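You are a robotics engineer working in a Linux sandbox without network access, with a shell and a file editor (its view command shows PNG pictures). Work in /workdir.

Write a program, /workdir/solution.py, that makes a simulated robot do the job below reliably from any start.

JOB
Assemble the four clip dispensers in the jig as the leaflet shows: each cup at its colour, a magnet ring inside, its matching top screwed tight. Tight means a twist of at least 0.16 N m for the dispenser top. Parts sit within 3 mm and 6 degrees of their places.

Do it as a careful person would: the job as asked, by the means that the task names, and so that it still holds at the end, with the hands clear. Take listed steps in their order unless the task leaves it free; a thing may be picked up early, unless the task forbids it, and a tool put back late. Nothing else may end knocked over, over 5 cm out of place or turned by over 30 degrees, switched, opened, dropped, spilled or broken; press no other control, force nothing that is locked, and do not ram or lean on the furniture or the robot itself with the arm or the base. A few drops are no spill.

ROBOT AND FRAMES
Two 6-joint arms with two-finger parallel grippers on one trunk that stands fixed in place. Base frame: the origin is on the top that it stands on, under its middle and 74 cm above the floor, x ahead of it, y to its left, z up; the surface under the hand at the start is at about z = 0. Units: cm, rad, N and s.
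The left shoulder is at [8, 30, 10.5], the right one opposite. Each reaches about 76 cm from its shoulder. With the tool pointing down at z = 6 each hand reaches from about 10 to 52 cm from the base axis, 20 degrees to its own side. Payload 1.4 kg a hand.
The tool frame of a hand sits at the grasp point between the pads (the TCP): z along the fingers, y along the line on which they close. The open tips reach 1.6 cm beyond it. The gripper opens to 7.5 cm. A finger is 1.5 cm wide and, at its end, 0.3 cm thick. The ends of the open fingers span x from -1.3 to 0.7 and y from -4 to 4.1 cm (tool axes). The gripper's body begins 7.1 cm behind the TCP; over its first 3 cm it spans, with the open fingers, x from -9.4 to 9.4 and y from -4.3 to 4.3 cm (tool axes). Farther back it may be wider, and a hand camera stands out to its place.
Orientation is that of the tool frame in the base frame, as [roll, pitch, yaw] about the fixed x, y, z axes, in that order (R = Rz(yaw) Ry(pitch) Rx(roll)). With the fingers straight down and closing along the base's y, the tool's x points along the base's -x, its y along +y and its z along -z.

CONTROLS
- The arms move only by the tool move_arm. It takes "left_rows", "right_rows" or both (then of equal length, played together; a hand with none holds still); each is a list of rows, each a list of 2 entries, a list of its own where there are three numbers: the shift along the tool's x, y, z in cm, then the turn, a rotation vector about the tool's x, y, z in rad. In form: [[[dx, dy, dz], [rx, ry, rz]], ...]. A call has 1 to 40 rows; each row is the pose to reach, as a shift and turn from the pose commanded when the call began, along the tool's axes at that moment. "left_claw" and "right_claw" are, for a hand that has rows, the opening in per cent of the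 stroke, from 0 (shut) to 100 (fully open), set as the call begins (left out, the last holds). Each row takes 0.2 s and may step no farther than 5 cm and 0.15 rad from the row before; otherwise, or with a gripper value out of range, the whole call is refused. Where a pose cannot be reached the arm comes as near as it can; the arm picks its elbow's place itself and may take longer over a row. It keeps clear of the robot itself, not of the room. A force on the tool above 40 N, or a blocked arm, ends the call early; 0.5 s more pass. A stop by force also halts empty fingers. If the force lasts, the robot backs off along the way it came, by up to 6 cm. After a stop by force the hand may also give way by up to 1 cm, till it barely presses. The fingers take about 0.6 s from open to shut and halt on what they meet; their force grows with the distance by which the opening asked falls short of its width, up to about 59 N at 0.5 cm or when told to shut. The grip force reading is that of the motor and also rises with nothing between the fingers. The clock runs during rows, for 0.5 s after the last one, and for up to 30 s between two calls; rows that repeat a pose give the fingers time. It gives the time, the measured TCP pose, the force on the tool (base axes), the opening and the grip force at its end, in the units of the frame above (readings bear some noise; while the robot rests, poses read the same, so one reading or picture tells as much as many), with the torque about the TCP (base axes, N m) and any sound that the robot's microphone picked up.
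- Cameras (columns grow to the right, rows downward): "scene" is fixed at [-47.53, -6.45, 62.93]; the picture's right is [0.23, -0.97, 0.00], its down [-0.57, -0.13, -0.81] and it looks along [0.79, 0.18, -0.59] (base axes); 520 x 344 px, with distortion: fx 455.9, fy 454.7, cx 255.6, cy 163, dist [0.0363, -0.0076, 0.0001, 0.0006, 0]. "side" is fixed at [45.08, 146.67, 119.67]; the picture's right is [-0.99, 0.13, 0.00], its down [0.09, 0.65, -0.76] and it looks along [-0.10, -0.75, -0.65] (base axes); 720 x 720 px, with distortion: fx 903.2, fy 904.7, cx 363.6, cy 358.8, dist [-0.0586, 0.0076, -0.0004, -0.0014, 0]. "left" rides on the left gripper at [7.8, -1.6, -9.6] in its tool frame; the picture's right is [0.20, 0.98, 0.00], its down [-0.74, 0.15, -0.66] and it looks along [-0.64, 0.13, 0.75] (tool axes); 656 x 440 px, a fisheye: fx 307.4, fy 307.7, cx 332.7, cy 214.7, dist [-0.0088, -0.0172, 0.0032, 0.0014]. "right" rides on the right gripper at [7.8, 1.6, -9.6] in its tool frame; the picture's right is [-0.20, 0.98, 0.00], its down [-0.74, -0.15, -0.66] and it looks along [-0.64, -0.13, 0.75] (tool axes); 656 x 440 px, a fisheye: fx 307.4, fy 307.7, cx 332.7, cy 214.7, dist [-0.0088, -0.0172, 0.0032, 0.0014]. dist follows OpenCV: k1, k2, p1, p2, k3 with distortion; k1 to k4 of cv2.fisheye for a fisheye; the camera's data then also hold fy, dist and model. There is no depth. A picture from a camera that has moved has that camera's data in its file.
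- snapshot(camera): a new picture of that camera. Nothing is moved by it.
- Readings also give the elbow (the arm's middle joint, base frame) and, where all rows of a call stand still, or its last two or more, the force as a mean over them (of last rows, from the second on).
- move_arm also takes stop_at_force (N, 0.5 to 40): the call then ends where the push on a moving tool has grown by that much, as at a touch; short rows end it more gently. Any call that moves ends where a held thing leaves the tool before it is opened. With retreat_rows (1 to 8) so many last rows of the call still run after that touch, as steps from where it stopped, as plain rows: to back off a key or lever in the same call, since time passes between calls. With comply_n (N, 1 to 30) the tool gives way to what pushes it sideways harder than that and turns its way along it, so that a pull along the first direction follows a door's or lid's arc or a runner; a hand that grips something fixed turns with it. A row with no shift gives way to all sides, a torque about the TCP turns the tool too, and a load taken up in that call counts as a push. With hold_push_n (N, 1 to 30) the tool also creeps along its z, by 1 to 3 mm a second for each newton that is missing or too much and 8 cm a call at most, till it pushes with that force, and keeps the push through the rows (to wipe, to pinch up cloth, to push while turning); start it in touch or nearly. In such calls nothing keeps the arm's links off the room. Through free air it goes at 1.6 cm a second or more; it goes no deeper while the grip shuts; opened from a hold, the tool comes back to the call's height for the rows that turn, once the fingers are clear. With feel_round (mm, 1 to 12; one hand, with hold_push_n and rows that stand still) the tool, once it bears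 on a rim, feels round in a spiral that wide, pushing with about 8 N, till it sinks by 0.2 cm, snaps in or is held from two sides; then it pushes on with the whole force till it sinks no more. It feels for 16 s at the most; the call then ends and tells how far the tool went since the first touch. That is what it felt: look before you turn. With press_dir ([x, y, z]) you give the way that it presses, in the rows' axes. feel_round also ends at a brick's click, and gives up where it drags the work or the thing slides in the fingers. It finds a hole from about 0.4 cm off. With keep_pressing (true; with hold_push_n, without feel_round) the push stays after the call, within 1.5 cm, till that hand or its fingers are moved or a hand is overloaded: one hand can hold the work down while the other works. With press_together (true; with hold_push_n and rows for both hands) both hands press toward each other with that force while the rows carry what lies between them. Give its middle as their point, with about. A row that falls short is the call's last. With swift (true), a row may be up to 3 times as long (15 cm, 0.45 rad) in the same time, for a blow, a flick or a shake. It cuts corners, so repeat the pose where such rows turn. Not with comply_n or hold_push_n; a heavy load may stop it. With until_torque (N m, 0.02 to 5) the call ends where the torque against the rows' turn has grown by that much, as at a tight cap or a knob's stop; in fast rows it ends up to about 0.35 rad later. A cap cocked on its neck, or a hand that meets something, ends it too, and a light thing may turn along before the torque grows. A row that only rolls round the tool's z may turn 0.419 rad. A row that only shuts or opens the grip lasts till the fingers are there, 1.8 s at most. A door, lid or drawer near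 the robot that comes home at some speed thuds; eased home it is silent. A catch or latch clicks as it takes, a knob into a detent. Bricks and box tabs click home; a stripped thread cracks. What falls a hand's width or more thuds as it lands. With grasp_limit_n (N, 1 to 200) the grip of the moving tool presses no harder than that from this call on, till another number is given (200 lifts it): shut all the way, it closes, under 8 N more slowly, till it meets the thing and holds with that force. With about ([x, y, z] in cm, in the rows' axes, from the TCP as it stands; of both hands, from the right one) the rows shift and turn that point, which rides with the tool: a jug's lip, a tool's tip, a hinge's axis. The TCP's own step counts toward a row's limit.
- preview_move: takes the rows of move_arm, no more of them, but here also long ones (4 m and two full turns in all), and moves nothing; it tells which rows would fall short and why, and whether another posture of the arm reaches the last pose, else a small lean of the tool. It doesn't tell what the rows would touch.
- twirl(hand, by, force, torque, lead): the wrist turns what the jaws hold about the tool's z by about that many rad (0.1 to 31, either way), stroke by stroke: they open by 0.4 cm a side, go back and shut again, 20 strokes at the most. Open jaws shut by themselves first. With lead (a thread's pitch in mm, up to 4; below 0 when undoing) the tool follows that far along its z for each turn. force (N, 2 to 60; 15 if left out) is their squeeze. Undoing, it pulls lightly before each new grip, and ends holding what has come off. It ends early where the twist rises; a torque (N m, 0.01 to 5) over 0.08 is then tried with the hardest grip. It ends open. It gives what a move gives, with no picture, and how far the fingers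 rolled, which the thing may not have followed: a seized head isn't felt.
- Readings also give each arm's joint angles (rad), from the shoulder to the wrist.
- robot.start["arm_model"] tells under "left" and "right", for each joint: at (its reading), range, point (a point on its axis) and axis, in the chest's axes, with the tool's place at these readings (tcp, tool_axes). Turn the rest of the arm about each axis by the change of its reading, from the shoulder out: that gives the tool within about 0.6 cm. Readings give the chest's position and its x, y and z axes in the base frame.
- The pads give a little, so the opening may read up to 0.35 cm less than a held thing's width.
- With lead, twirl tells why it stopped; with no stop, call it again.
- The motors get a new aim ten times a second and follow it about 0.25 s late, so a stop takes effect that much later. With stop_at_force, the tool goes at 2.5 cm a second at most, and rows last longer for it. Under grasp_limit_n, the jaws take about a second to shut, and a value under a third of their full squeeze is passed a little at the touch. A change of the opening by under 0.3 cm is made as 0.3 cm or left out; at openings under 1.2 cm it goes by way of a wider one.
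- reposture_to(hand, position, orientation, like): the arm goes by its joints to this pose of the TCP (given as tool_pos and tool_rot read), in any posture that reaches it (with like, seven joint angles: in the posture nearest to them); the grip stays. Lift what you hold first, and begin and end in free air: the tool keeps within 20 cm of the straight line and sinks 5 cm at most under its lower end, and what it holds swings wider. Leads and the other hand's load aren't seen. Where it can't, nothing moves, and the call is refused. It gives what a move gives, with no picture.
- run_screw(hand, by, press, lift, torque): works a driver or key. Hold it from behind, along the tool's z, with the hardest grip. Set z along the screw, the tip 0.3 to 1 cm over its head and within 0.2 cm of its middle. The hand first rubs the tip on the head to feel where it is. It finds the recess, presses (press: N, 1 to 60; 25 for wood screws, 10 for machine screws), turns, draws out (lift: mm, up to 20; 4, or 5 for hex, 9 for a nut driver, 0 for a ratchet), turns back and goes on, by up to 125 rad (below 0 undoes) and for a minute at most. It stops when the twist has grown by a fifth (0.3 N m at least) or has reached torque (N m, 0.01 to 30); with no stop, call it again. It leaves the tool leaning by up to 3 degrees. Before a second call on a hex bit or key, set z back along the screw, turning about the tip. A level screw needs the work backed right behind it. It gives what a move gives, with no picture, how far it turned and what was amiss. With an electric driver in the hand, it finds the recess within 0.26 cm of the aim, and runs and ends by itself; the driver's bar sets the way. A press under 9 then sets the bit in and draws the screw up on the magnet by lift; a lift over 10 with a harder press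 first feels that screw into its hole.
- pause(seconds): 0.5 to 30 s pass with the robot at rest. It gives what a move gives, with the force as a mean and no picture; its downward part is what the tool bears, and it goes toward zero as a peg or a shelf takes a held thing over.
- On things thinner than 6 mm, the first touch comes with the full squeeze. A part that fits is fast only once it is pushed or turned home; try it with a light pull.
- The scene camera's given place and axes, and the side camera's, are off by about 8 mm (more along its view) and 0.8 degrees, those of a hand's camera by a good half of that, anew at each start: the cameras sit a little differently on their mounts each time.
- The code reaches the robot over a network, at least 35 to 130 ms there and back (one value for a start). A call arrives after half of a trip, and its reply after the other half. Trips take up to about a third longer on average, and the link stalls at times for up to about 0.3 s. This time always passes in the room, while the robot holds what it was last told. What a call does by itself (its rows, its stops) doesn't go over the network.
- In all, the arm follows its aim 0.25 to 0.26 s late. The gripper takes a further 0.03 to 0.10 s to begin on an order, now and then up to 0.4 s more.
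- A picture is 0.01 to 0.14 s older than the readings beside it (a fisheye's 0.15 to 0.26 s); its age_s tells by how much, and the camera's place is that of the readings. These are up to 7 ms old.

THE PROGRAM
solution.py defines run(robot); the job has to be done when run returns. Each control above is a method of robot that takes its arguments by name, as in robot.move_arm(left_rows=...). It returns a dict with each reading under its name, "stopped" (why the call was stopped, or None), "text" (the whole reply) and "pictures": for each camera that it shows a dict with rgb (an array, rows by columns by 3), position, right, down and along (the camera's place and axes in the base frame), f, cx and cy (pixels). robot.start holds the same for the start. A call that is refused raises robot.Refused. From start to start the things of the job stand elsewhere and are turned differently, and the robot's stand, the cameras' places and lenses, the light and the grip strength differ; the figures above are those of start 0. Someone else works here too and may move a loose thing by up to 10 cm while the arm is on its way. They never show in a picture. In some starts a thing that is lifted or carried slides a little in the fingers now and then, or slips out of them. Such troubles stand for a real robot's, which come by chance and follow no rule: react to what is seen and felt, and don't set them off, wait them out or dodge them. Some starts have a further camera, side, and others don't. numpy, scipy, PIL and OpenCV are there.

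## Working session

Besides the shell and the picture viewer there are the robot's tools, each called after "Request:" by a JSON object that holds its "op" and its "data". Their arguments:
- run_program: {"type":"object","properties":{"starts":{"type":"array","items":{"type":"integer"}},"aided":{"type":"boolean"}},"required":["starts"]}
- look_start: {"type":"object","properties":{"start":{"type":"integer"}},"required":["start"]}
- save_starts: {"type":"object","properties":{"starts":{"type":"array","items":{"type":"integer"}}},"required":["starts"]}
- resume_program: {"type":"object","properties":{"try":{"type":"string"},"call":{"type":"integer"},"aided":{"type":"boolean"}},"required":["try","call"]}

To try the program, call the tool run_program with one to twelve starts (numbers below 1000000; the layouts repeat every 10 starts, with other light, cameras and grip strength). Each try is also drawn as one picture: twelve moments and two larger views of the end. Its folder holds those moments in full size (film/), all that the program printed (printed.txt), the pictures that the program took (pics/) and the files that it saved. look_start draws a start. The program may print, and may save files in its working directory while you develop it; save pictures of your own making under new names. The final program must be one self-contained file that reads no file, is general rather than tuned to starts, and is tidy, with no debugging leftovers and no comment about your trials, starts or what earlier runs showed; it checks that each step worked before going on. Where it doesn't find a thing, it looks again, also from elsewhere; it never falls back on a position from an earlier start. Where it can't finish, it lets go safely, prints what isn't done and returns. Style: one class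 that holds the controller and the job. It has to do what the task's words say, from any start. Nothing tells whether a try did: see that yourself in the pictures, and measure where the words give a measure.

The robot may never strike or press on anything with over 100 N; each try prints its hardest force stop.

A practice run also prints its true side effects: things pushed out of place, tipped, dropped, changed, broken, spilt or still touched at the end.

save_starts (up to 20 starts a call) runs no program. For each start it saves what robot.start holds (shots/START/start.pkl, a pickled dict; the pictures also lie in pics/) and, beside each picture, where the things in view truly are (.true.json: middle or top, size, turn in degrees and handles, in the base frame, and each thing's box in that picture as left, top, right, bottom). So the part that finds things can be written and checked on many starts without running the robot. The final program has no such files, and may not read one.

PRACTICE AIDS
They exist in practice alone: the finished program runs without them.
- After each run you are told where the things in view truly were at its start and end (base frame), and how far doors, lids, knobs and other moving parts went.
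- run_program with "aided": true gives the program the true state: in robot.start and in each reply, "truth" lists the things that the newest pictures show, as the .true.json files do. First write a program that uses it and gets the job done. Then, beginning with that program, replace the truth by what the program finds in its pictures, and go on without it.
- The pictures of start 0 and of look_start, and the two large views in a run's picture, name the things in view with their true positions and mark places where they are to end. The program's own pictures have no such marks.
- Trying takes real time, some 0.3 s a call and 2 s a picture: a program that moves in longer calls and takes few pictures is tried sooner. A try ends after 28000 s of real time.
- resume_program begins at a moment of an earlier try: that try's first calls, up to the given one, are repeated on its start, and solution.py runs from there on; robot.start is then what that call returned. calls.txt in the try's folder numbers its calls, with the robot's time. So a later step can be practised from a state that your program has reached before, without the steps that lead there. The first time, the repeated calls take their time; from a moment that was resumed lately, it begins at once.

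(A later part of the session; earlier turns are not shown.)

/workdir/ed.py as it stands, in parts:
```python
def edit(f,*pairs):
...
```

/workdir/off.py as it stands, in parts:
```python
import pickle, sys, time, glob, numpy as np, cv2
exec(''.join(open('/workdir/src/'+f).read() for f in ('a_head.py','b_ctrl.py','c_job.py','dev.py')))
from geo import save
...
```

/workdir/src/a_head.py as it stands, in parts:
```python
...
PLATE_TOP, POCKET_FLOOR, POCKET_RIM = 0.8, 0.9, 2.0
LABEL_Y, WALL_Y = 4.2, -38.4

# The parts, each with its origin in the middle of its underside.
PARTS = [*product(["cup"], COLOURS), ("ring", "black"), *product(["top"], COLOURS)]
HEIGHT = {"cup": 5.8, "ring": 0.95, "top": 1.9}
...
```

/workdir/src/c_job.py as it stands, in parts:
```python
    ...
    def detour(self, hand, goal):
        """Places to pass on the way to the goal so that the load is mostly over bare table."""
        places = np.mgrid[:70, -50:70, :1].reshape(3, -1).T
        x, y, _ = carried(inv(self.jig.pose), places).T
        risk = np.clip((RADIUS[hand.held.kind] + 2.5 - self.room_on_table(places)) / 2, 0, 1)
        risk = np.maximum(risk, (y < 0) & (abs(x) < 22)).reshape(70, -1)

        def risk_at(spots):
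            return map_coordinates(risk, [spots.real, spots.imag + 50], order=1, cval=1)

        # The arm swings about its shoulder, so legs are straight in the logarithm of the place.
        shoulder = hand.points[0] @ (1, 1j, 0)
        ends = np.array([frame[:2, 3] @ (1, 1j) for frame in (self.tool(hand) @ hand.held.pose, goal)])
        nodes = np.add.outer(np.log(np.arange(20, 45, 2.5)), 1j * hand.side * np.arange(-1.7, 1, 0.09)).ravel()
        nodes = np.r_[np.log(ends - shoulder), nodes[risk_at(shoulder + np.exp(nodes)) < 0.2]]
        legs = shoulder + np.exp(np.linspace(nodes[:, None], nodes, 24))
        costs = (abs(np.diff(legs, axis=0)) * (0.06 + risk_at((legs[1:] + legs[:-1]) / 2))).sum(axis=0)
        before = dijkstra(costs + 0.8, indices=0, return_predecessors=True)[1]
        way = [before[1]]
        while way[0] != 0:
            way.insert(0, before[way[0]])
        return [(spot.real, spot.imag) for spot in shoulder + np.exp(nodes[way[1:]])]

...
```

```bash
cd /workdir && sed -n 300,600p src/c_job.py
```

```text
        """Carry the held part over its seat, at the first twist that leaves the arm room; returns its yaw."""
        def cost(index):
            angles = self.posture(hand, seat @ upright(0, 0, height, twists[index]) @ inv(hand.held.pose))
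            return np.inf if angles is None else index + 4 * max(1.5 - self.clearance(hand, angles, hand.width), 0)

        twist = twists[min(range(len(twists)), key=cost)]
        trace('OVER', hand.held.kind, hand.held.tint, deg(twist))  #D
        goal = seat @ upright(0, 0, height, twist)
        self.carry_toward(hand, goal)
        self.check_load(hand)
        self.travel(hand, goal @ inv(hand.held.pose))
        return yaw_of(seat) + twist

    def lower_into(self, hand, entry, depth, tolerance, relax=True):
        """Line the held part up with the pose that entry() gives, and lower it by depth."""
        def sight():
            if self.look(hand).jig.match < 0.6:
                raise Trouble("the jig is not seen clearly")
            self.check_load(hand)
            return raised(entry(), -0.1) @ inv(hand.held.pose)

        goal = self.line_up(hand, sight, 0.65, tolerance)
        self.sink(hand, goal[2, 3] - depth, relax)

    def load_height(self, hand):
        """How high above the pockets' floors the held part's underside is seen."""
        self.look(hand)
        trace(' load at', (self.tool(hand) @ hand.held.pose)[:3, 3], deg(lean_of(self.tool(hand) @ hand.held.pose)), self.reply[hand.name + '_wrist_force'])  #D
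        return (self.tool(hand) @ hand.held.pose)[2, 3] - POCKET_FLOOR

    def insert_cup(self, hand):
        slot, depth = self.order.index(hand.held.tint), POCKET_RIM - POCKET_FLOOR
        yaw = self.bring_over(hand, self.pocket(slot), depth + 2, np.radians([0, 90, -90]))
        seat = upright(*self.pocket(slot)[:3, 3], yaw)
        self.lower_into(hand, lambda: raised(seat, depth), depth + 0.1, 0.08)
        hand.held.outline = neck_outline(hand.held.tint)
        if self.load_height(hand) > 0.55:
            raise Trouble("the cup rests on the pocket's rim")
        cup = self.placed["cup", slot] = altered(self.let_go(hand), pose=seat, doubt=IN_POCKET)
        self.look(hand)
        trace(' placed', cup.seen, cup.stat, difference(cup.pose, seat) * DEG)  #D
        if not cup.seen or apart(cup.pose, seat) > 0.3:
            self.lose(self.placed.pop(("cup", slot)), seat)
            raise Trouble("the cup does not stand in its pocket")
        self.done.add(("cup", slot))

    def insert_ring(self, hand, slot):
        mouth = self.over_cup(slot, MOUTH, yaw_of(self.pocket(slot)))
        yaw = self.bring_over(hand, mouth, 2.2, np.radians([0, -25, 25, -50, 50]))
        self.lower_into(hand, lambda: self.over_cup(slot, MOUTH, yaw), MOUTH - RING_SEAT + 0.15, 0.07)
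        if self.load_height(hand) > MOUTH - 0.05:
            raise Trouble("the ring rests on the cup's rim")
        self.let_go(hand)
        self.placed["ring", slot] = altered(new_part("ring", "black", self.over_cup(slot, RING_SEAT, 0)),
                                            outline=eye_outline(30), doubt=ON_CUP)
        self.check_ring(hand, slot)

    def check_ring(self, hand, slot):
        """See that the ring lies level in the cup's mouth."""
        cup, ring = self.placed["cup", slot], self.placed["ring", slot]
        cup.outline = band_outline(cup.tint)
        view = self.look(hand)
        trial = altered(ring, pose=self.over_cup(slot, RING_SEAT, 0), doubt=ON_CUP + (0, 0, 0, 0.2, 0.2, 0))
        fit_outlines(view, [trial], FIXED, (8, 5, 3, 2.5))
        trace(' ring', trial.hits, trial.match, difference(trial.pose, self.over_cup(slot, RING_SEAT, 0)) * DEG)  #D
        if trial.match < 0.5 or lean_of(trial.pose) > 0.05:
            cup.outline = neck_outline(cup.tint)
            self.lose(self.placed.pop(("ring", slot)), trial.pose)
            raise Trouble("the ring does not lie level in the cup")
        self.done.add(("ring", slot))

    # ------------------------------------------------------------------------ screwing

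    def seat_top(self, hand):
        slot = self.order.index(hand.held.tint)
        mouth = self.over_cup(slot, MOUTH, yaw_of(self.pocket(slot)))
        yaw = self.bring_over(hand, mouth, 2.6, np.radians([35, 15, -5, -25, -45]))
        self.lower_into(hand, lambda: self.over_cup(slot, MOUTH + 0.3, yaw), 1.5, 0.07, relax=False)
        if self.load_height(hand) > TOP_LOOSE + 0.3:
            raise Trouble("the top rests on the cup's rim")
        seat, hand.held = hand.held.pose, None
        self.note_top(slot)
        self.screw(hand, slot, seat)

    def note_top(self, slot):
        self.placed["top", slot] = altered(new_part("top", self.order[slot], self.over_cup(slot, TOP_LOOSE, 0)),
                                           doubt=ON_CUP, turned=0.0)

    def landed(self, part):
        """Whether this is a top that has fallen squarely onto its cup, which would come along if it were lifted."""
        return (part.kind == "top" and lean_of(part.pose) < 0.1
                and apart(part.pose, self.pocket(self.order.index(part.tint))) < 0.7)

    def orbit(self, hand, start, centre, way, brisk=np.inf):
        """Postures that turn the tool from start about the vertical through centre, and their whole turn.

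        They go as far as there is room, and slowly beyond the turn brisk.
        """
        def posture(turn, seed):
            return self.leaning(hand, pose(centre[:3, 3], turn * UP) @ pose(-centre[:3, 3]) @ start, seed)

        angles, span = hand.angles, 0.0
        while span < 4:
            angles = posture(way * (span + 0.06), angles)
            if angles is None or way * angles[5] > ROLL_RANGE or self.clearance(hand, angles, hand.width, centre) < 1:
                break
            span += 0.06
        path, brisk = [hand.angles], np.clip(brisk, 0, span)
        for turn in np.r_[brisk * eased(brisk, 0.11), np.arange(brisk, span, 0.035)]:
            path.append(posture(way * turn, path[-1]))
        return path[1:], span

    def twist(self, hand):
        """The torque with which the gripped top resists being screwed on."""
        return self.reply[hand.name + "_ft_torque"][2]

    def stroke(self, hand, slot, seat):
        """Turn the gripped top on as far as the wrist goes; True if it has met resistance."""
        top = self.placed["top", slot]
        pressed = self.over_cup(slot, top.pose[2, 3] - POCKET_FLOOR - PRESS, yaw_of(self.tool(hand) @ seat))
        aims = self.aims_along(hand, self.orbit(hand, pressed @ inv(seat), pressed, -1, BRISK_TURN - top.turned)[0])
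        for first in range(0, len(aims), 10):
            # The torque stop watches the turn of a call's first row, so that row is a plain roll.
            free = self.play(hand, [hand.aim - 0.015 * ROLL] + aims[first:first + 10], until_torque=SEAT_TORQUE)
            trace('  wind', deg(hand.angles[5]), free, 'T', self.reply['left_ft_torque'], -self.tool(hand)[:3, 2] @ self.reply['left_ft_torque'], self.reply['left_wrist_force'], hand.width)  #D
            if not free or self.twist(hand) > 2 * SEAT_TORQUE:
                return True
        return False

    def tighten(self, hand, slot, seat):
        """Wind the command on beyond the seated top; True once the twist is well above what is asked."""
        here = self.tool(hand) @ seat
        for turn in np.arange(0.07, 0.45, 0.025):
            goal = self.over_cup(slot, here[2, 3] - POCKET_FLOOR - PRESS / 2, yaw_of(here) - turn)
            angles = self.leaning(hand, goal @ inv(seat), hand.angles)
            if angles is None or -angles[5] > ROLL_RANGE + 0.2 or (turn > 0.15 and self.twist(hand) < 0.1):
                break
            self.play(hand, [(hand.aim + angles) / 2, angles, angles])
            trace(' tighten', deg(turn), deg(wrapped(yaw_of(here) - yaw_of(self.tool(hand) @ seat))), self.reply['left_ft_torque'], -self.tool(hand)[:3, 2] @ self.reply['left_ft_torque'], self.reply.get('sound'))  #D
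            if self.twist(hand) > TIGHT_TORQUE:
                return True
        return False

    def regrip(self, hand, slot):
        """Turn the open fingers back around the top and grip it anew; returns its pose in the tool's frame."""
        top = self.placed["top", slot]
        top.pose = self.over_cup(slot, top.pose[2, 3] - POCKET_FLOOR, 0)
        start = self.grasp_pose(top, yaw_of(self.tool(hand)), WORK_TILT)
        path, span = self.orbit(hand, start, top.pose, 1)
        self.follow(hand, path)
        yaw = yaw_of(start) + span
        for _ in range(4):
            self.look(hand)
            if not top.seen:
                raise Trouble("the top is not between the fingers")
            goal = self.grasp_pose(top, yaw, WORK_TILT)
            error = difference(goal, self.tool(hand))
            trace(' regrip', top.stat, top.pose[:3, 3] - self.over_cup(slot, 0, 0)[:3, 3], error * DEG, vs_truth(self, top.pose, 'top'))  #D
            if abs(error[2]) > 0.35 or norm(error[3:5]) > 0.05:
                self.move(hand, goal, 1.0)
            elif norm(error[:2]) > 0.25:
                self.trim(hand, self.correction(hand, goal, WRIST, 3)[0])
            else:
                break
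        self.shut(hand, top)
        return self.seat_in_hand(hand, top)

    def screw(self, hand, slot, seat):
        """Screw the gripped top down stroke by stroke, tighten it and leave it."""
        top, tight = self.placed["top", slot], False
        for _ in range(8):
            yaw = yaw_of(self.tool(hand))
            tight = self.stroke(hand, slot, seat) and self.tighten(hand, slot, seat)
            top.turned += (yaw - yaw_of(self.tool(hand)) + 1) % (2 * np.pi) - 1
            top.pose[2, 3] = POCKET_FLOOR + max(TOP_LOOSE - 0.064 * top.turned, TOP_TIGHT)
            trace(' stroke turned', deg(top.turned), tight, hand.width, vs_truth(self, top.pose, 'top'))  #D
            self.play(hand, [hand.angles] * 2)
            self.grip(hand, open_for(top))
            if tight or top.turned > MOST_TURN:
                break
            seat = self.regrip(hand, slot)
        self.move(hand, backed(self.tool(hand), 4))
        self.look(hand)
        trace(' top', tight, deg(top.turned), top.seen, top.stat, top.pose[:3, 3] - self.over_cup(slot, 0, 0)[:3, 3], vs_truth(self, top.pose, 'top'))  #D
        if not tight or top.turned < LEAST_TURN:
            raise Trouble("the top does not screw down")
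        self.done.add(("top", slot))

    def resume_top(self, hand, slot):
        """Grip a top that is on its cup but not yet tight, and go on screwing."""
        top, yaw = self.placed["top", slot], yaw_of(self.pocket(slot)) + 0.5
        self.make_way_for(hand)
        self.travel(hand, backed(self.grasp_pose(top, yaw, WORK_TILT), 4), open_for(top))
        self.look(hand)
        self.move(hand, self.hover(hand, self.grasp_pose(top, yaw, WORK_TILT), 0.8))
        self.close_on(hand, top, yaw, WORK_TILT)
        self.screw(hand, slot, self.seat_in_hand(hand, top))

    # ------------------------------------------------------------------------ the job

    def open_steps(self):
        """What is left to do as (kind, slot), in the leaflet's order."""
        return [step for step in product(("cup", "ring", "top"), range(4)) if step not in self.done]

    def advance(self):
        """Take the one next action that the state of the work calls for."""
        hand, kind = self.left, self.open_steps()[0][0]
        slots = [slot for other, slot in self.open_steps() if other == kind]
        begun = [slot for slot in slots if (kind, slot) in self.placed]
        tints = ["black"] + [self.order[slot] for slot in slots]
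        parts = [part for part in self.loose if part.kind == kind and part.tint in tints]
        if self.right.held:
            self.set_down(self.right)
        elif hand.held and not (hand.held.kind == kind and self.suits_jig(hand)):
            self.set_down(hand)
        elif hand.held and kind == "cup":
            self.insert_cup(hand)
        elif hand.held and kind == "ring":
            self.insert_ring(hand, slots[0])
        elif hand.held:
            self.seat_top(hand)
        elif self.dropped:
            part, self.dropped = self.dropped, None
            if len(self.lying(part.kind, part.tint)) < self.unplaced(part.kind, part.tint):
                self.search(part.kind, [part.tint])
        elif any(map(self.landed, parts)):
            part = next(filter(self.landed, parts))
            self.forget(part)
            self.note_top(self.order.index(part.tint))
        elif begun:
            self.resume_top(hand, begun[0])
        elif parts:
            self.pick(parts)
        else:
            self.search(kind, tints)

    def lose(self, part, place):
        """Note that a part has got away near this place, and may now lie anyhow."""
        self.fallen.add((part.kind, part.tint))
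        self.dropped, self.missed_at = part, place

    def recover(self, hand):
        """After a trouble, find out whether the load is still there and draw back from the work."""
        self.anchor(hand)
        if hand.held and not self.spans(hand, hand.held):
            self.lose(hand.held, self.tool(hand))
            hand.held = None
        if hand.held:
            hand.held.outline = part_outline(hand.held.kind, hand.held.tint)
            away = raised(self.tool(hand), 2)
        else:
            self.grip(hand, max(hand.width, 6.4))
            away = backed(self.tool(hand), 4)
        if self.tool(hand)[2, 3] < 6 or self.clearance(hand, hand.angles, hand.width) < 1.5:
            self.move(hand, away)
            self.anchor(hand)
        self.scan(self.look(hand))

    def attempt(self, action):
        """Run an action; if it fails, bring each arm that is at work into a known state."""
        try:
            action()
        except self.setbacks as trouble:
            trace('TROUBLE', trouble)  #D
            self.trouble = str(trouble)
            for hand in (self.right, self.left):
                if hand.ready and not self.resting(hand):
                    with suppress(*self.setbacks):
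                        self.recover(hand)

    def work(self):
        while self.open_steps() and self.patience > 0:
            mark(self)  #D
            count = len(self.done)
            self.attempt(self.advance)
            self.patience = PATIENCE if len(self.done) > count else self.patience - 1

    def leave(self):
        """Put down whatever is still held and take both hands clear."""
        for hand in (self.right, self.left):
            for _ in range(3):
                if hand.held:
                    self.attempt(lambda: self.set_down(hand))
            self.attempt(lambda: self.park(hand))

    def run(self):
        for hand in (self.left, self.right):
            self.anchor(hand)
        self.attempt(self.survey)
        if self.left.ready:
            self.attempt(self.enlist_right)
            self.work()
        self.leave()
        trace('END', self.open_steps())  #D
        if self.open_steps():
            print(f"Stopped because {self.trouble}. Not done:",
                  ", ".join(f"the {self.order[slot]} dispenser's {kind}" for kind, slot in self.open_steps()))
        else:
            print("All four dispensers are assembled.")
```

```bash
cd /workdir && PYTHONPATH=. python3 - <<'E'
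from ed import edit
edit('a_head.py', "LABEL_Y, WALL_Y = 4.2, -38.4\n", "LABEL_Y, WALL_Y = 4.2, -38.4\n# Beyond this y, a part that falls could roll off the bench's front edge.\nBRINK_Y = 32.0\n")
edit('c_job.py', "risk = np.maximum(risk, (y < 0) & (abs(x) < 22)).reshape(70, -1)", "risk = np.maximum(risk, (y < 0) & (abs(x) < 22) | (y > BRINK_Y)).reshape(70, -1)")
E
./mkfinal; cp solution.py final_033.py; cp -r src src_033; wc -l solution.py; grep -n "trace\|#D\|truth\|open(" solution.py; cat src/b_ctrl.py | grep -v '#D$' | sed -n 1,330p
```

```text
unused top []
unused methods []
unread attrs []
1856 lines
1855 solution.py
160:    return axis * np.arctan2(size, 0.5 * (np.trace(rotation[:3, :3]) - 1)) / max(size, 1e-12)
1009:        """Take a fitted tool pose as the truth about this arm's readings."""


class DispenserJob:
    """The controller of both arms, and the job."""

    def __init__(self, robot):
        self.robot = robot
        self.setbacks = (Trouble, robot.Refused, ValueError)
        self.left, self.right = (self.new_hand(name) for name in ("left", "right"))
        self.jig = self.board = None
        self.order = COLOURS
        self.loose = []
        self.placed = {}
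        self.done = set()
        self.tried = []
        self.fallen = set()
        self.missed_at = self.dropped = None
        self.patience, self.trouble = PATIENCE, "no step made progress"
        self.take_readings(robot.start)

    def new_hand(self, name):
        start = self.robot.start
        model, chest = start["arm_model"][name], frame_of(start["chest axes"], start["chest position"])
        axes = np.array(model["axis"])[JOINTS] @ chest[:3, :3].T
        hand = Record(name=name, axes=axes / norm(axes, axis=1, keepdims=True),
                      points=carried(chest, model["point"])[JOINTS],
                      tool=chest @ frame_of(model["tool_axes"], model["tcp"]),
                      reference=np.array(model["at"])[JOINTS], limits=np.array(model["range"])[JOINTS],
                      side=1 if name == "left" else -1, skew=np.eye(4), trusted=np.eye(4),
                      held=None, ready=False)
        picture = start["pictures"][name]
        hand.mount = inv(hand.tool) @ frame_of([picture[key] for key in ("right", "down", "along")],
                                               picture["position"])
        hand.parked = self.hull(hand, self.leaning(hand, tool_pose(*RESTS[name])), STROKE)
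        return hand

    def other(self, hand):
        return self.right if hand.name == "left" else self.left

    # ------------------------------------------------------------------------ motors

    def take_readings(self, reply):
        self.reply = reply
        for hand in (self.left, self.right):
            hand.angles = np.array(reply[hand.name + "_joint angles"])[JOINTS]
            hand.width = reply[hand.name + "_gripper_width"]

    def tool(self, hand):
        """Where the tool truly is, as far as the last picture tells."""
        return forward(hand, hand.angles, hand.skew)

    def anchor(self, hand):
        """Command the arm to where it stands, so that its command is known again."""
        hand.aim = np.clip(hand.angles, hand.limits[:, 0] + 0.02, hand.limits[:, 1] - 0.02)
        hand.command = forward(hand, hand.aim)
        with suppress(self.robot.Refused):
            self.take_readings(self.robot.reposture_to(
                hand=hand.name, position=hand.command[:3, 3].tolist(),
                orientation=Rotation.from_matrix(hand.command[:3, :3]).as_euler("xyz").tolist(),
                like=list(self.reply[hand.name + "_joint angles"])))

    def play(self, hand, aims, opening=None, **options):
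        """Send the motors through these joint aims, a row each; False if until_torque ends it."""
        rows, last = [], hand.command
        aims = np.clip(aims, hand.limits[:, 0] + 0.005, hand.limits[:, 1] - 0.005)
        for aim in aims:
            goal = forward(hand, aim)
            step = difference(goal, last)
            count = int(max(norm(step[:3]) / 4.5, norm(step[3:]) / 0.135)) + 1
            rows += [nudged(last, step * (k + 1) / count) for k in range(count)]
            last = goal
        if opening is not None:
            options[hand.name + "_claw"] = float(np.clip(100 * opening / STROKE, 0, 100))
        for first in range(0, len(rows), 40):
            options[hand.name + "_rows"] = rows_to(rows[first:first + 40], hand.command)
            self.take_readings(self.robot.move_arm(**options))
            reason = self.reply["stopped"]
            if reason or "out of reach" in self.reply["text"]:
                self.anchor(hand)
                if "until_torque" in options and any(word in str(reason) for word in ("torque", "twist")):
                    return False
                raise Trouble(f"the {hand.name} arm was stopped: {reason or 'out of reach'}")
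            hand.command = rows[first:first + 40][-1]
        hand.aim = aims[-1]
        return True

    def lead(self, hand, angles, way):
        """How far each aim has to run ahead for its joint to turn this way."""
        reach = norm(forward(hand, angles)[:2, 3] - hand.points[0, :2])
        back, ahead = LAG + reach * LAG_PER_REACH
        return np.where(way > 0, ahead, -back) * (way != 0)

    def aims_along(self, hand, path):
        """Aims that lead the joints along a path of readings, each ahead by its joint's friction."""
        aims, lead, turned = [], np.zeros(6), hand.angles
        for angles in path:
            moving = abs(angles - turned) > 0.001
            lead = np.where(moving, self.lead(hand, angles, angles - turned), lead)
            turned = np.where(moving, angles, turned)
            aims.append(angles + lead)
        return aims + [aims[-1]] * 2

    def follow(self, hand, path, relax=True, **options):
        self.play(hand, self.aims_along(hand, path) + [path[-1]] * relax, **options)

    def grip(self, hand, opening, **options):
        self.play(hand, [hand.aim], opening, **options)

    def trim(self, hand, steps):
        """Turn some joints a little and leave the others stuck in their friction."""
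        way = np.sign(steps)
        ahead = np.maximum(way * (hand.aim - hand.angles), way * self.lead(hand, hand.angles, way))
        start = np.where(way, hand.angles + way * ahead, hand.aim)
        self.play(hand, [start + steps * share for share in (0.3, 0.7, 1, 1)])

    # ------------------------------------------------------------------------ ways

    def solve(self, hand, goal, seed):
        """The joint readings at which the tool is truly at the goal, and how far out of range they are."""
        if seed is None:
            bearing = self.bearing(hand, goal)
            seed = (-hand.side * bearing, 0.5, 1.4, 1.1, 1.57, hand.side * wrapped(yaw_of(goal) - bearing))
        angles = inverse(hand, goal, seed, hand.skew)
        if angles is None or angles[2] < 0.45:
            return None, 0.12
        return angles, 0.025 + max(*(hand.limits[:, 0] - angles), *(angles - hand.limits[:, 1]))

    def posture(self, hand, goal, seed=None):
        angles, excess = self.solve(hand, goal, seed)
        return None if excess > 0 else angles

    def leaning(self, hand, goal, seed=None):
        """As posture, but with the fingers swung outward as far as the wrist's range asks."""
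        bearing, lean = self.bearing(hand, goal), 0
        for _ in range(12):
            turn = lean * np.array([0, 0, 0, np.sin(bearing), -np.cos(bearing), 0])
            angles, excess = self.solve(hand, nudged(goal, turn), seed)
            if excess <= 0:
                return angles if lean < 0.5 else None
            lean += 0.003 + 0.4 * excess
        return None

    def bearing(self, hand, frame):
        return np.arctan2(*(frame[:3, 3] - hand.points[0])[1::-1])

    def line(self, hand, angles, goal, pace=3.0):
        """Postures along the straight way from these angles to the goal, or None."""
        start, path = forward(hand, angles, hand.skew), []
        step = difference(goal, start)
        for share in eased(max(norm(step[:3]), 30 * norm(step[3:])), pace):
            angles = self.leaning(hand, nudged(start, step * share), angles)
            if angles is None:
                return None
            path.append(angles)
        return path

    def swing(self, hand, start, end):
        """Postures from start to end with the joints turning evenly and the height kept even."""
        first, last = (forward(hand, angles, hand.skew) for angles in (start, end))
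        path = []
        for share in eased(max(apart(first, last), 30 * abs(end - start).max()), 3.0):
            angles = start + share * (end - start)
            tool = forward(hand, angles, hand.skew)
            tool[2, 3] = first[2, 3] + share * (last[2, 3] - first[2, 3])
            level = self.leaning(hand, tool, angles)
            path.append(angles if level is None else level)
        return path

    def hull(self, hand, angles, width):
        """Balls that fill the arm, the hand and its load: centres and radii."""
        tool, links = chain(hand, angles, hand.skew)
        elbow, wrist = (carried(links[k], hand.points[k]) for k in (2, 3))
        motor = carried(links[4], hand.points[4] + 2.8 * hand.side * hand.axes[4])
        fine = np.vstack(finger_points(width))
        fine = np.vstack([fine, (fine[::2] + fine[1::2]) / 2])
        if hand.held:
            fine = np.vstack([fine, carried(hand.held.pose, hand.held.outline.points[::4])])
        centres = np.vstack([carried(tool, np.vstack([fine, BODY[:, :3], hand.mount[:3, 3] - hand.mount[:3, 2]])),
                             motor, np.linspace(wrist, elbow, 5)])
        return centres, np.r_[np.zeros(len(fine)), BODY[:, 3], 2.4, 4.5, np.full(5, 3.5)]

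    def clearance(self, hand, angles, width, ignore=None):
        """The least distance from this posture to the room, the other arm and the parts not at ignore."""
        points, radii = self.hull(hand, angles, width)
        centres, sizes = self.other(hand).parked
        gaps = [points[:, 2] + 1.0 * (radii == 0), trunk_distance(points) - 1,
                (cdist(points, centres) - sizes).min(axis=1) - 3]
        gaps += [part_distance(part, points) for part in self.parts()
                 if ignore is None or apart(part.pose, ignore) > 1]
        if self.jig:
            gaps += [jig_distance(self.jig.pose, points), carried(inv(self.jig.pose), points)[:, 1] - WALL_Y]
        if self.board is not None:
            gaps.append(board_distance(self.board, points) - 0.5)
        return (np.min(gaps, axis=0) - radii).min()

    def barred(self, hand, tool):
        """Whether the robot would refuse this pose as too near to its own body."""
        angles = self.posture(hand, tool)
        points, radii = self.hull(hand, angles, STROKE)
        if (trunk_distance(points) - radii).min() > 4.5:
            return False
        read = forward(hand, angles)
        way = [tool_pose((24, 12 * hand.side, 16), np.clip(yaw_of(read), -1.3, 1.3), WORK_TILT),
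               backed(read, 5), raised(read, -0.7)]
        return "robot's body" in self.robot.preview_move(**{hand.name + "_rows": rows_to(way, hand.command)})["text"]

    def lifted(self, hand, angles, height, plumb):
        """The posture taken toward this height, plumb or along the fingers, as far as the arm reaches."""
        tool = forward(hand, angles, hand.skew)
        way = UP if plumb else -tool[:3, 2]
        for distance in np.arange((height - tool[2, 3]) / way[2], 0.5, -1.5):
            higher = self.leaning(hand, pose(distance * way) @ tool, angles)
            if higher is not None:
                return higher
        return angles

    def routes(self, hand, end):
        """Ways to a posture, the lowest and most direct first."""
        # An empty hand passes over any part that may have been moved; a load is carried low.
        lowest = 2.8 + hand.held.pose[2, 3] if hand.held else 8.3
        for plumb, height, radius in product((False, True), lowest + np.array([0, 2, 4, 6, 8, 11, 15]), (None, 27)):
            up, over = (self.lifted(hand, angles, height, plumb) for angles in (hand.angles, end))
            stations = [up, over]
            if radius:
                for angles in (up, over):
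                    tool = forward(hand, angles, hand.skew)
                    bearing = self.bearing(hand, tool)
                    tool[:2, 3] = hand.points[0, :2] + radius * np.array([np.cos(bearing), np.sin(bearing)])
                    tool[2, 3] = max(height, tool[2, 3])
                    stations.insert(-1, self.leaning(hand, tool, angles))
            if any(station is None for station in stations):
                continue
            legs = [self.swing(hand, *pair) for pair in zip(stations, stations[1:])]
            if up is not hand.angles:
                legs.insert(0, self.line(hand, hand.angles, forward(hand, up, hand.skew)))
            if over is not end:
                legs.append(self.line(hand, over, forward(hand, end, hand.skew)))
            if all(legs):
                yield sum(legs, [])

    def travel(self, hand, goal, opening=None):
        """Take the tool to the goal by a way that keeps clear of everything."""
        end = self.leaning(hand, goal)
        if end is None or self.clearance(hand, end, hand.width) < -0.5:
            raise Trouble(f"the {hand.name} arm does not reach")
        width = max(hand.width, opening or 0)
        best, least = None, 1.2
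        for path in self.routes(hand, end):
            room = np.array([self.clearance(hand, angles, width) for angles in path])
            places = np.array([forward(hand, angles, hand.skew)[:3, 3] for angles in path])
            wanted = np.minimum(*(room[k] - 0.2 + 0.25 * norm(places - places[k], axis=1) for k in (0, -1)))
            shortfall = (np.minimum(wanted, 2.0) - room).max()
            if shortfall < least:
                best, least = path, shortfall
            if shortfall <= 0:
                break
        if best is None:
            raise Trouble(f"the {hand.name} arm has no free way")
        self.follow(hand, best, opening=opening)

    def resting(self, hand):
        return not hand.held and norm(self.tool(hand)[:3, 3] - RESTS[hand.name][0]) < 4

    def park(self, hand):
        """Take an arm to its rest, where it is out of the other's way."""
        if not self.resting(hand):
            self.travel(hand, tool_pose(*RESTS[hand.name]), None if hand.held else STROKE)

    def make_way_for(self, hand):
        self.park(self.other(hand))

    def move(self, hand, goal, pace=2.0, **options):
        path = self.line(hand, hand.angles, goal, pace)
        if path is None:
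            raise Trouble(f"the {hand.name} arm does not reach")
        self.follow(hand, path, **options)

    # ------------------------------------------------------------------------ looking

    def parts(self):
        return self.loose + list(self.placed.values())

    def nearby(self, view):
        """The parts near the camera that no top hides."""
        camera = (view.tool @ view.mount)[:3, 3]
        parts = self.loose + [part for (kind, slot), part in self.placed.items()
                              if kind == "top" or ("top", slot) not in self.placed]
        return [part for part in parts if norm(part.pose[:3, 3] - camera) < 30]

    def snapshot(self, hand):
        picture = self.robot.snapshot(camera=hand.name)["pictures"][hand.name]
        return Record(picture=picture, angles=hand.angles.copy(), width=hand.width)

    def prepare(self, hand, view):
        view.masks, view.slopes = tints_of(view.picture["rgb"])
        view.hidden = hidden_mask(view.picture, hand.mount, view.width)
        view.mount, view.tool = hand.mount, forward(hand, view.angles, hand.skew)
        return view

    def adopt(self, hand, view, tool):
        """Take a fitted tool pose as the truth about this arm's readings."""
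        read, links = chain(hand, view.angles, np.eye(4))
        view.tool, hand.skew = tool, inv(links[5]) @ tool @ inv(read) @ links[5]

    def calibrate_mount(self, hand, views):
        """Shift the camera on the hand so that the fingertips appear where they are seen."""
        pictures = [self.robot.start["pictures"][hand.name]] + [view.picture for view in views]
        lines = sight_lines(pictures[0], hand.mount, find_fingertips(pictures))
        span = STROKE + 2 * FINGERTIP[1]
        depths = np.linalg.lstsq(np.c_[-lines[0], lines[1]], (0, span, 0), rcond=None)[0]
        position = np.array([FINGERTIP[0], 0, FINGERTIP[2]]) - depths @ lines / 2
        if norm(position - hand.mount[:3, 3]) > 2.5:
            return False
        hand.mount[:3, 3] = position
        return True

    def locate_jig(self, hand, view):
        """Find the jig by its labels and, from it, how far off this arm's readings are."""
        labels = find_labels(view)
        if labels is None:
            return False
        order, pixels = zip(*labels)
        places = on_level(view.picture, view.tool @ view.mount, pixels, PLATE_TOP)
        along = places[0] - places[-1]
        seen = upright(*places.mean(axis=0)[:2], 0, np.arctan2(along[1], along[0])) @ pose((0, -LABEL_Y, 0))
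        jig = Record(outline=jig_outline(order), doubt=np.array([3, 3, 1e-3, 1e-4, 1e-4, 0.2]))
        doubt = np.array([0.1, 0.1, 0.5, 0.05, 0.05, 0.005])
        spots = [(x, LABEL_Y, PLATE_TOP) for x in POCKETS]

        def gaps(steps):
```

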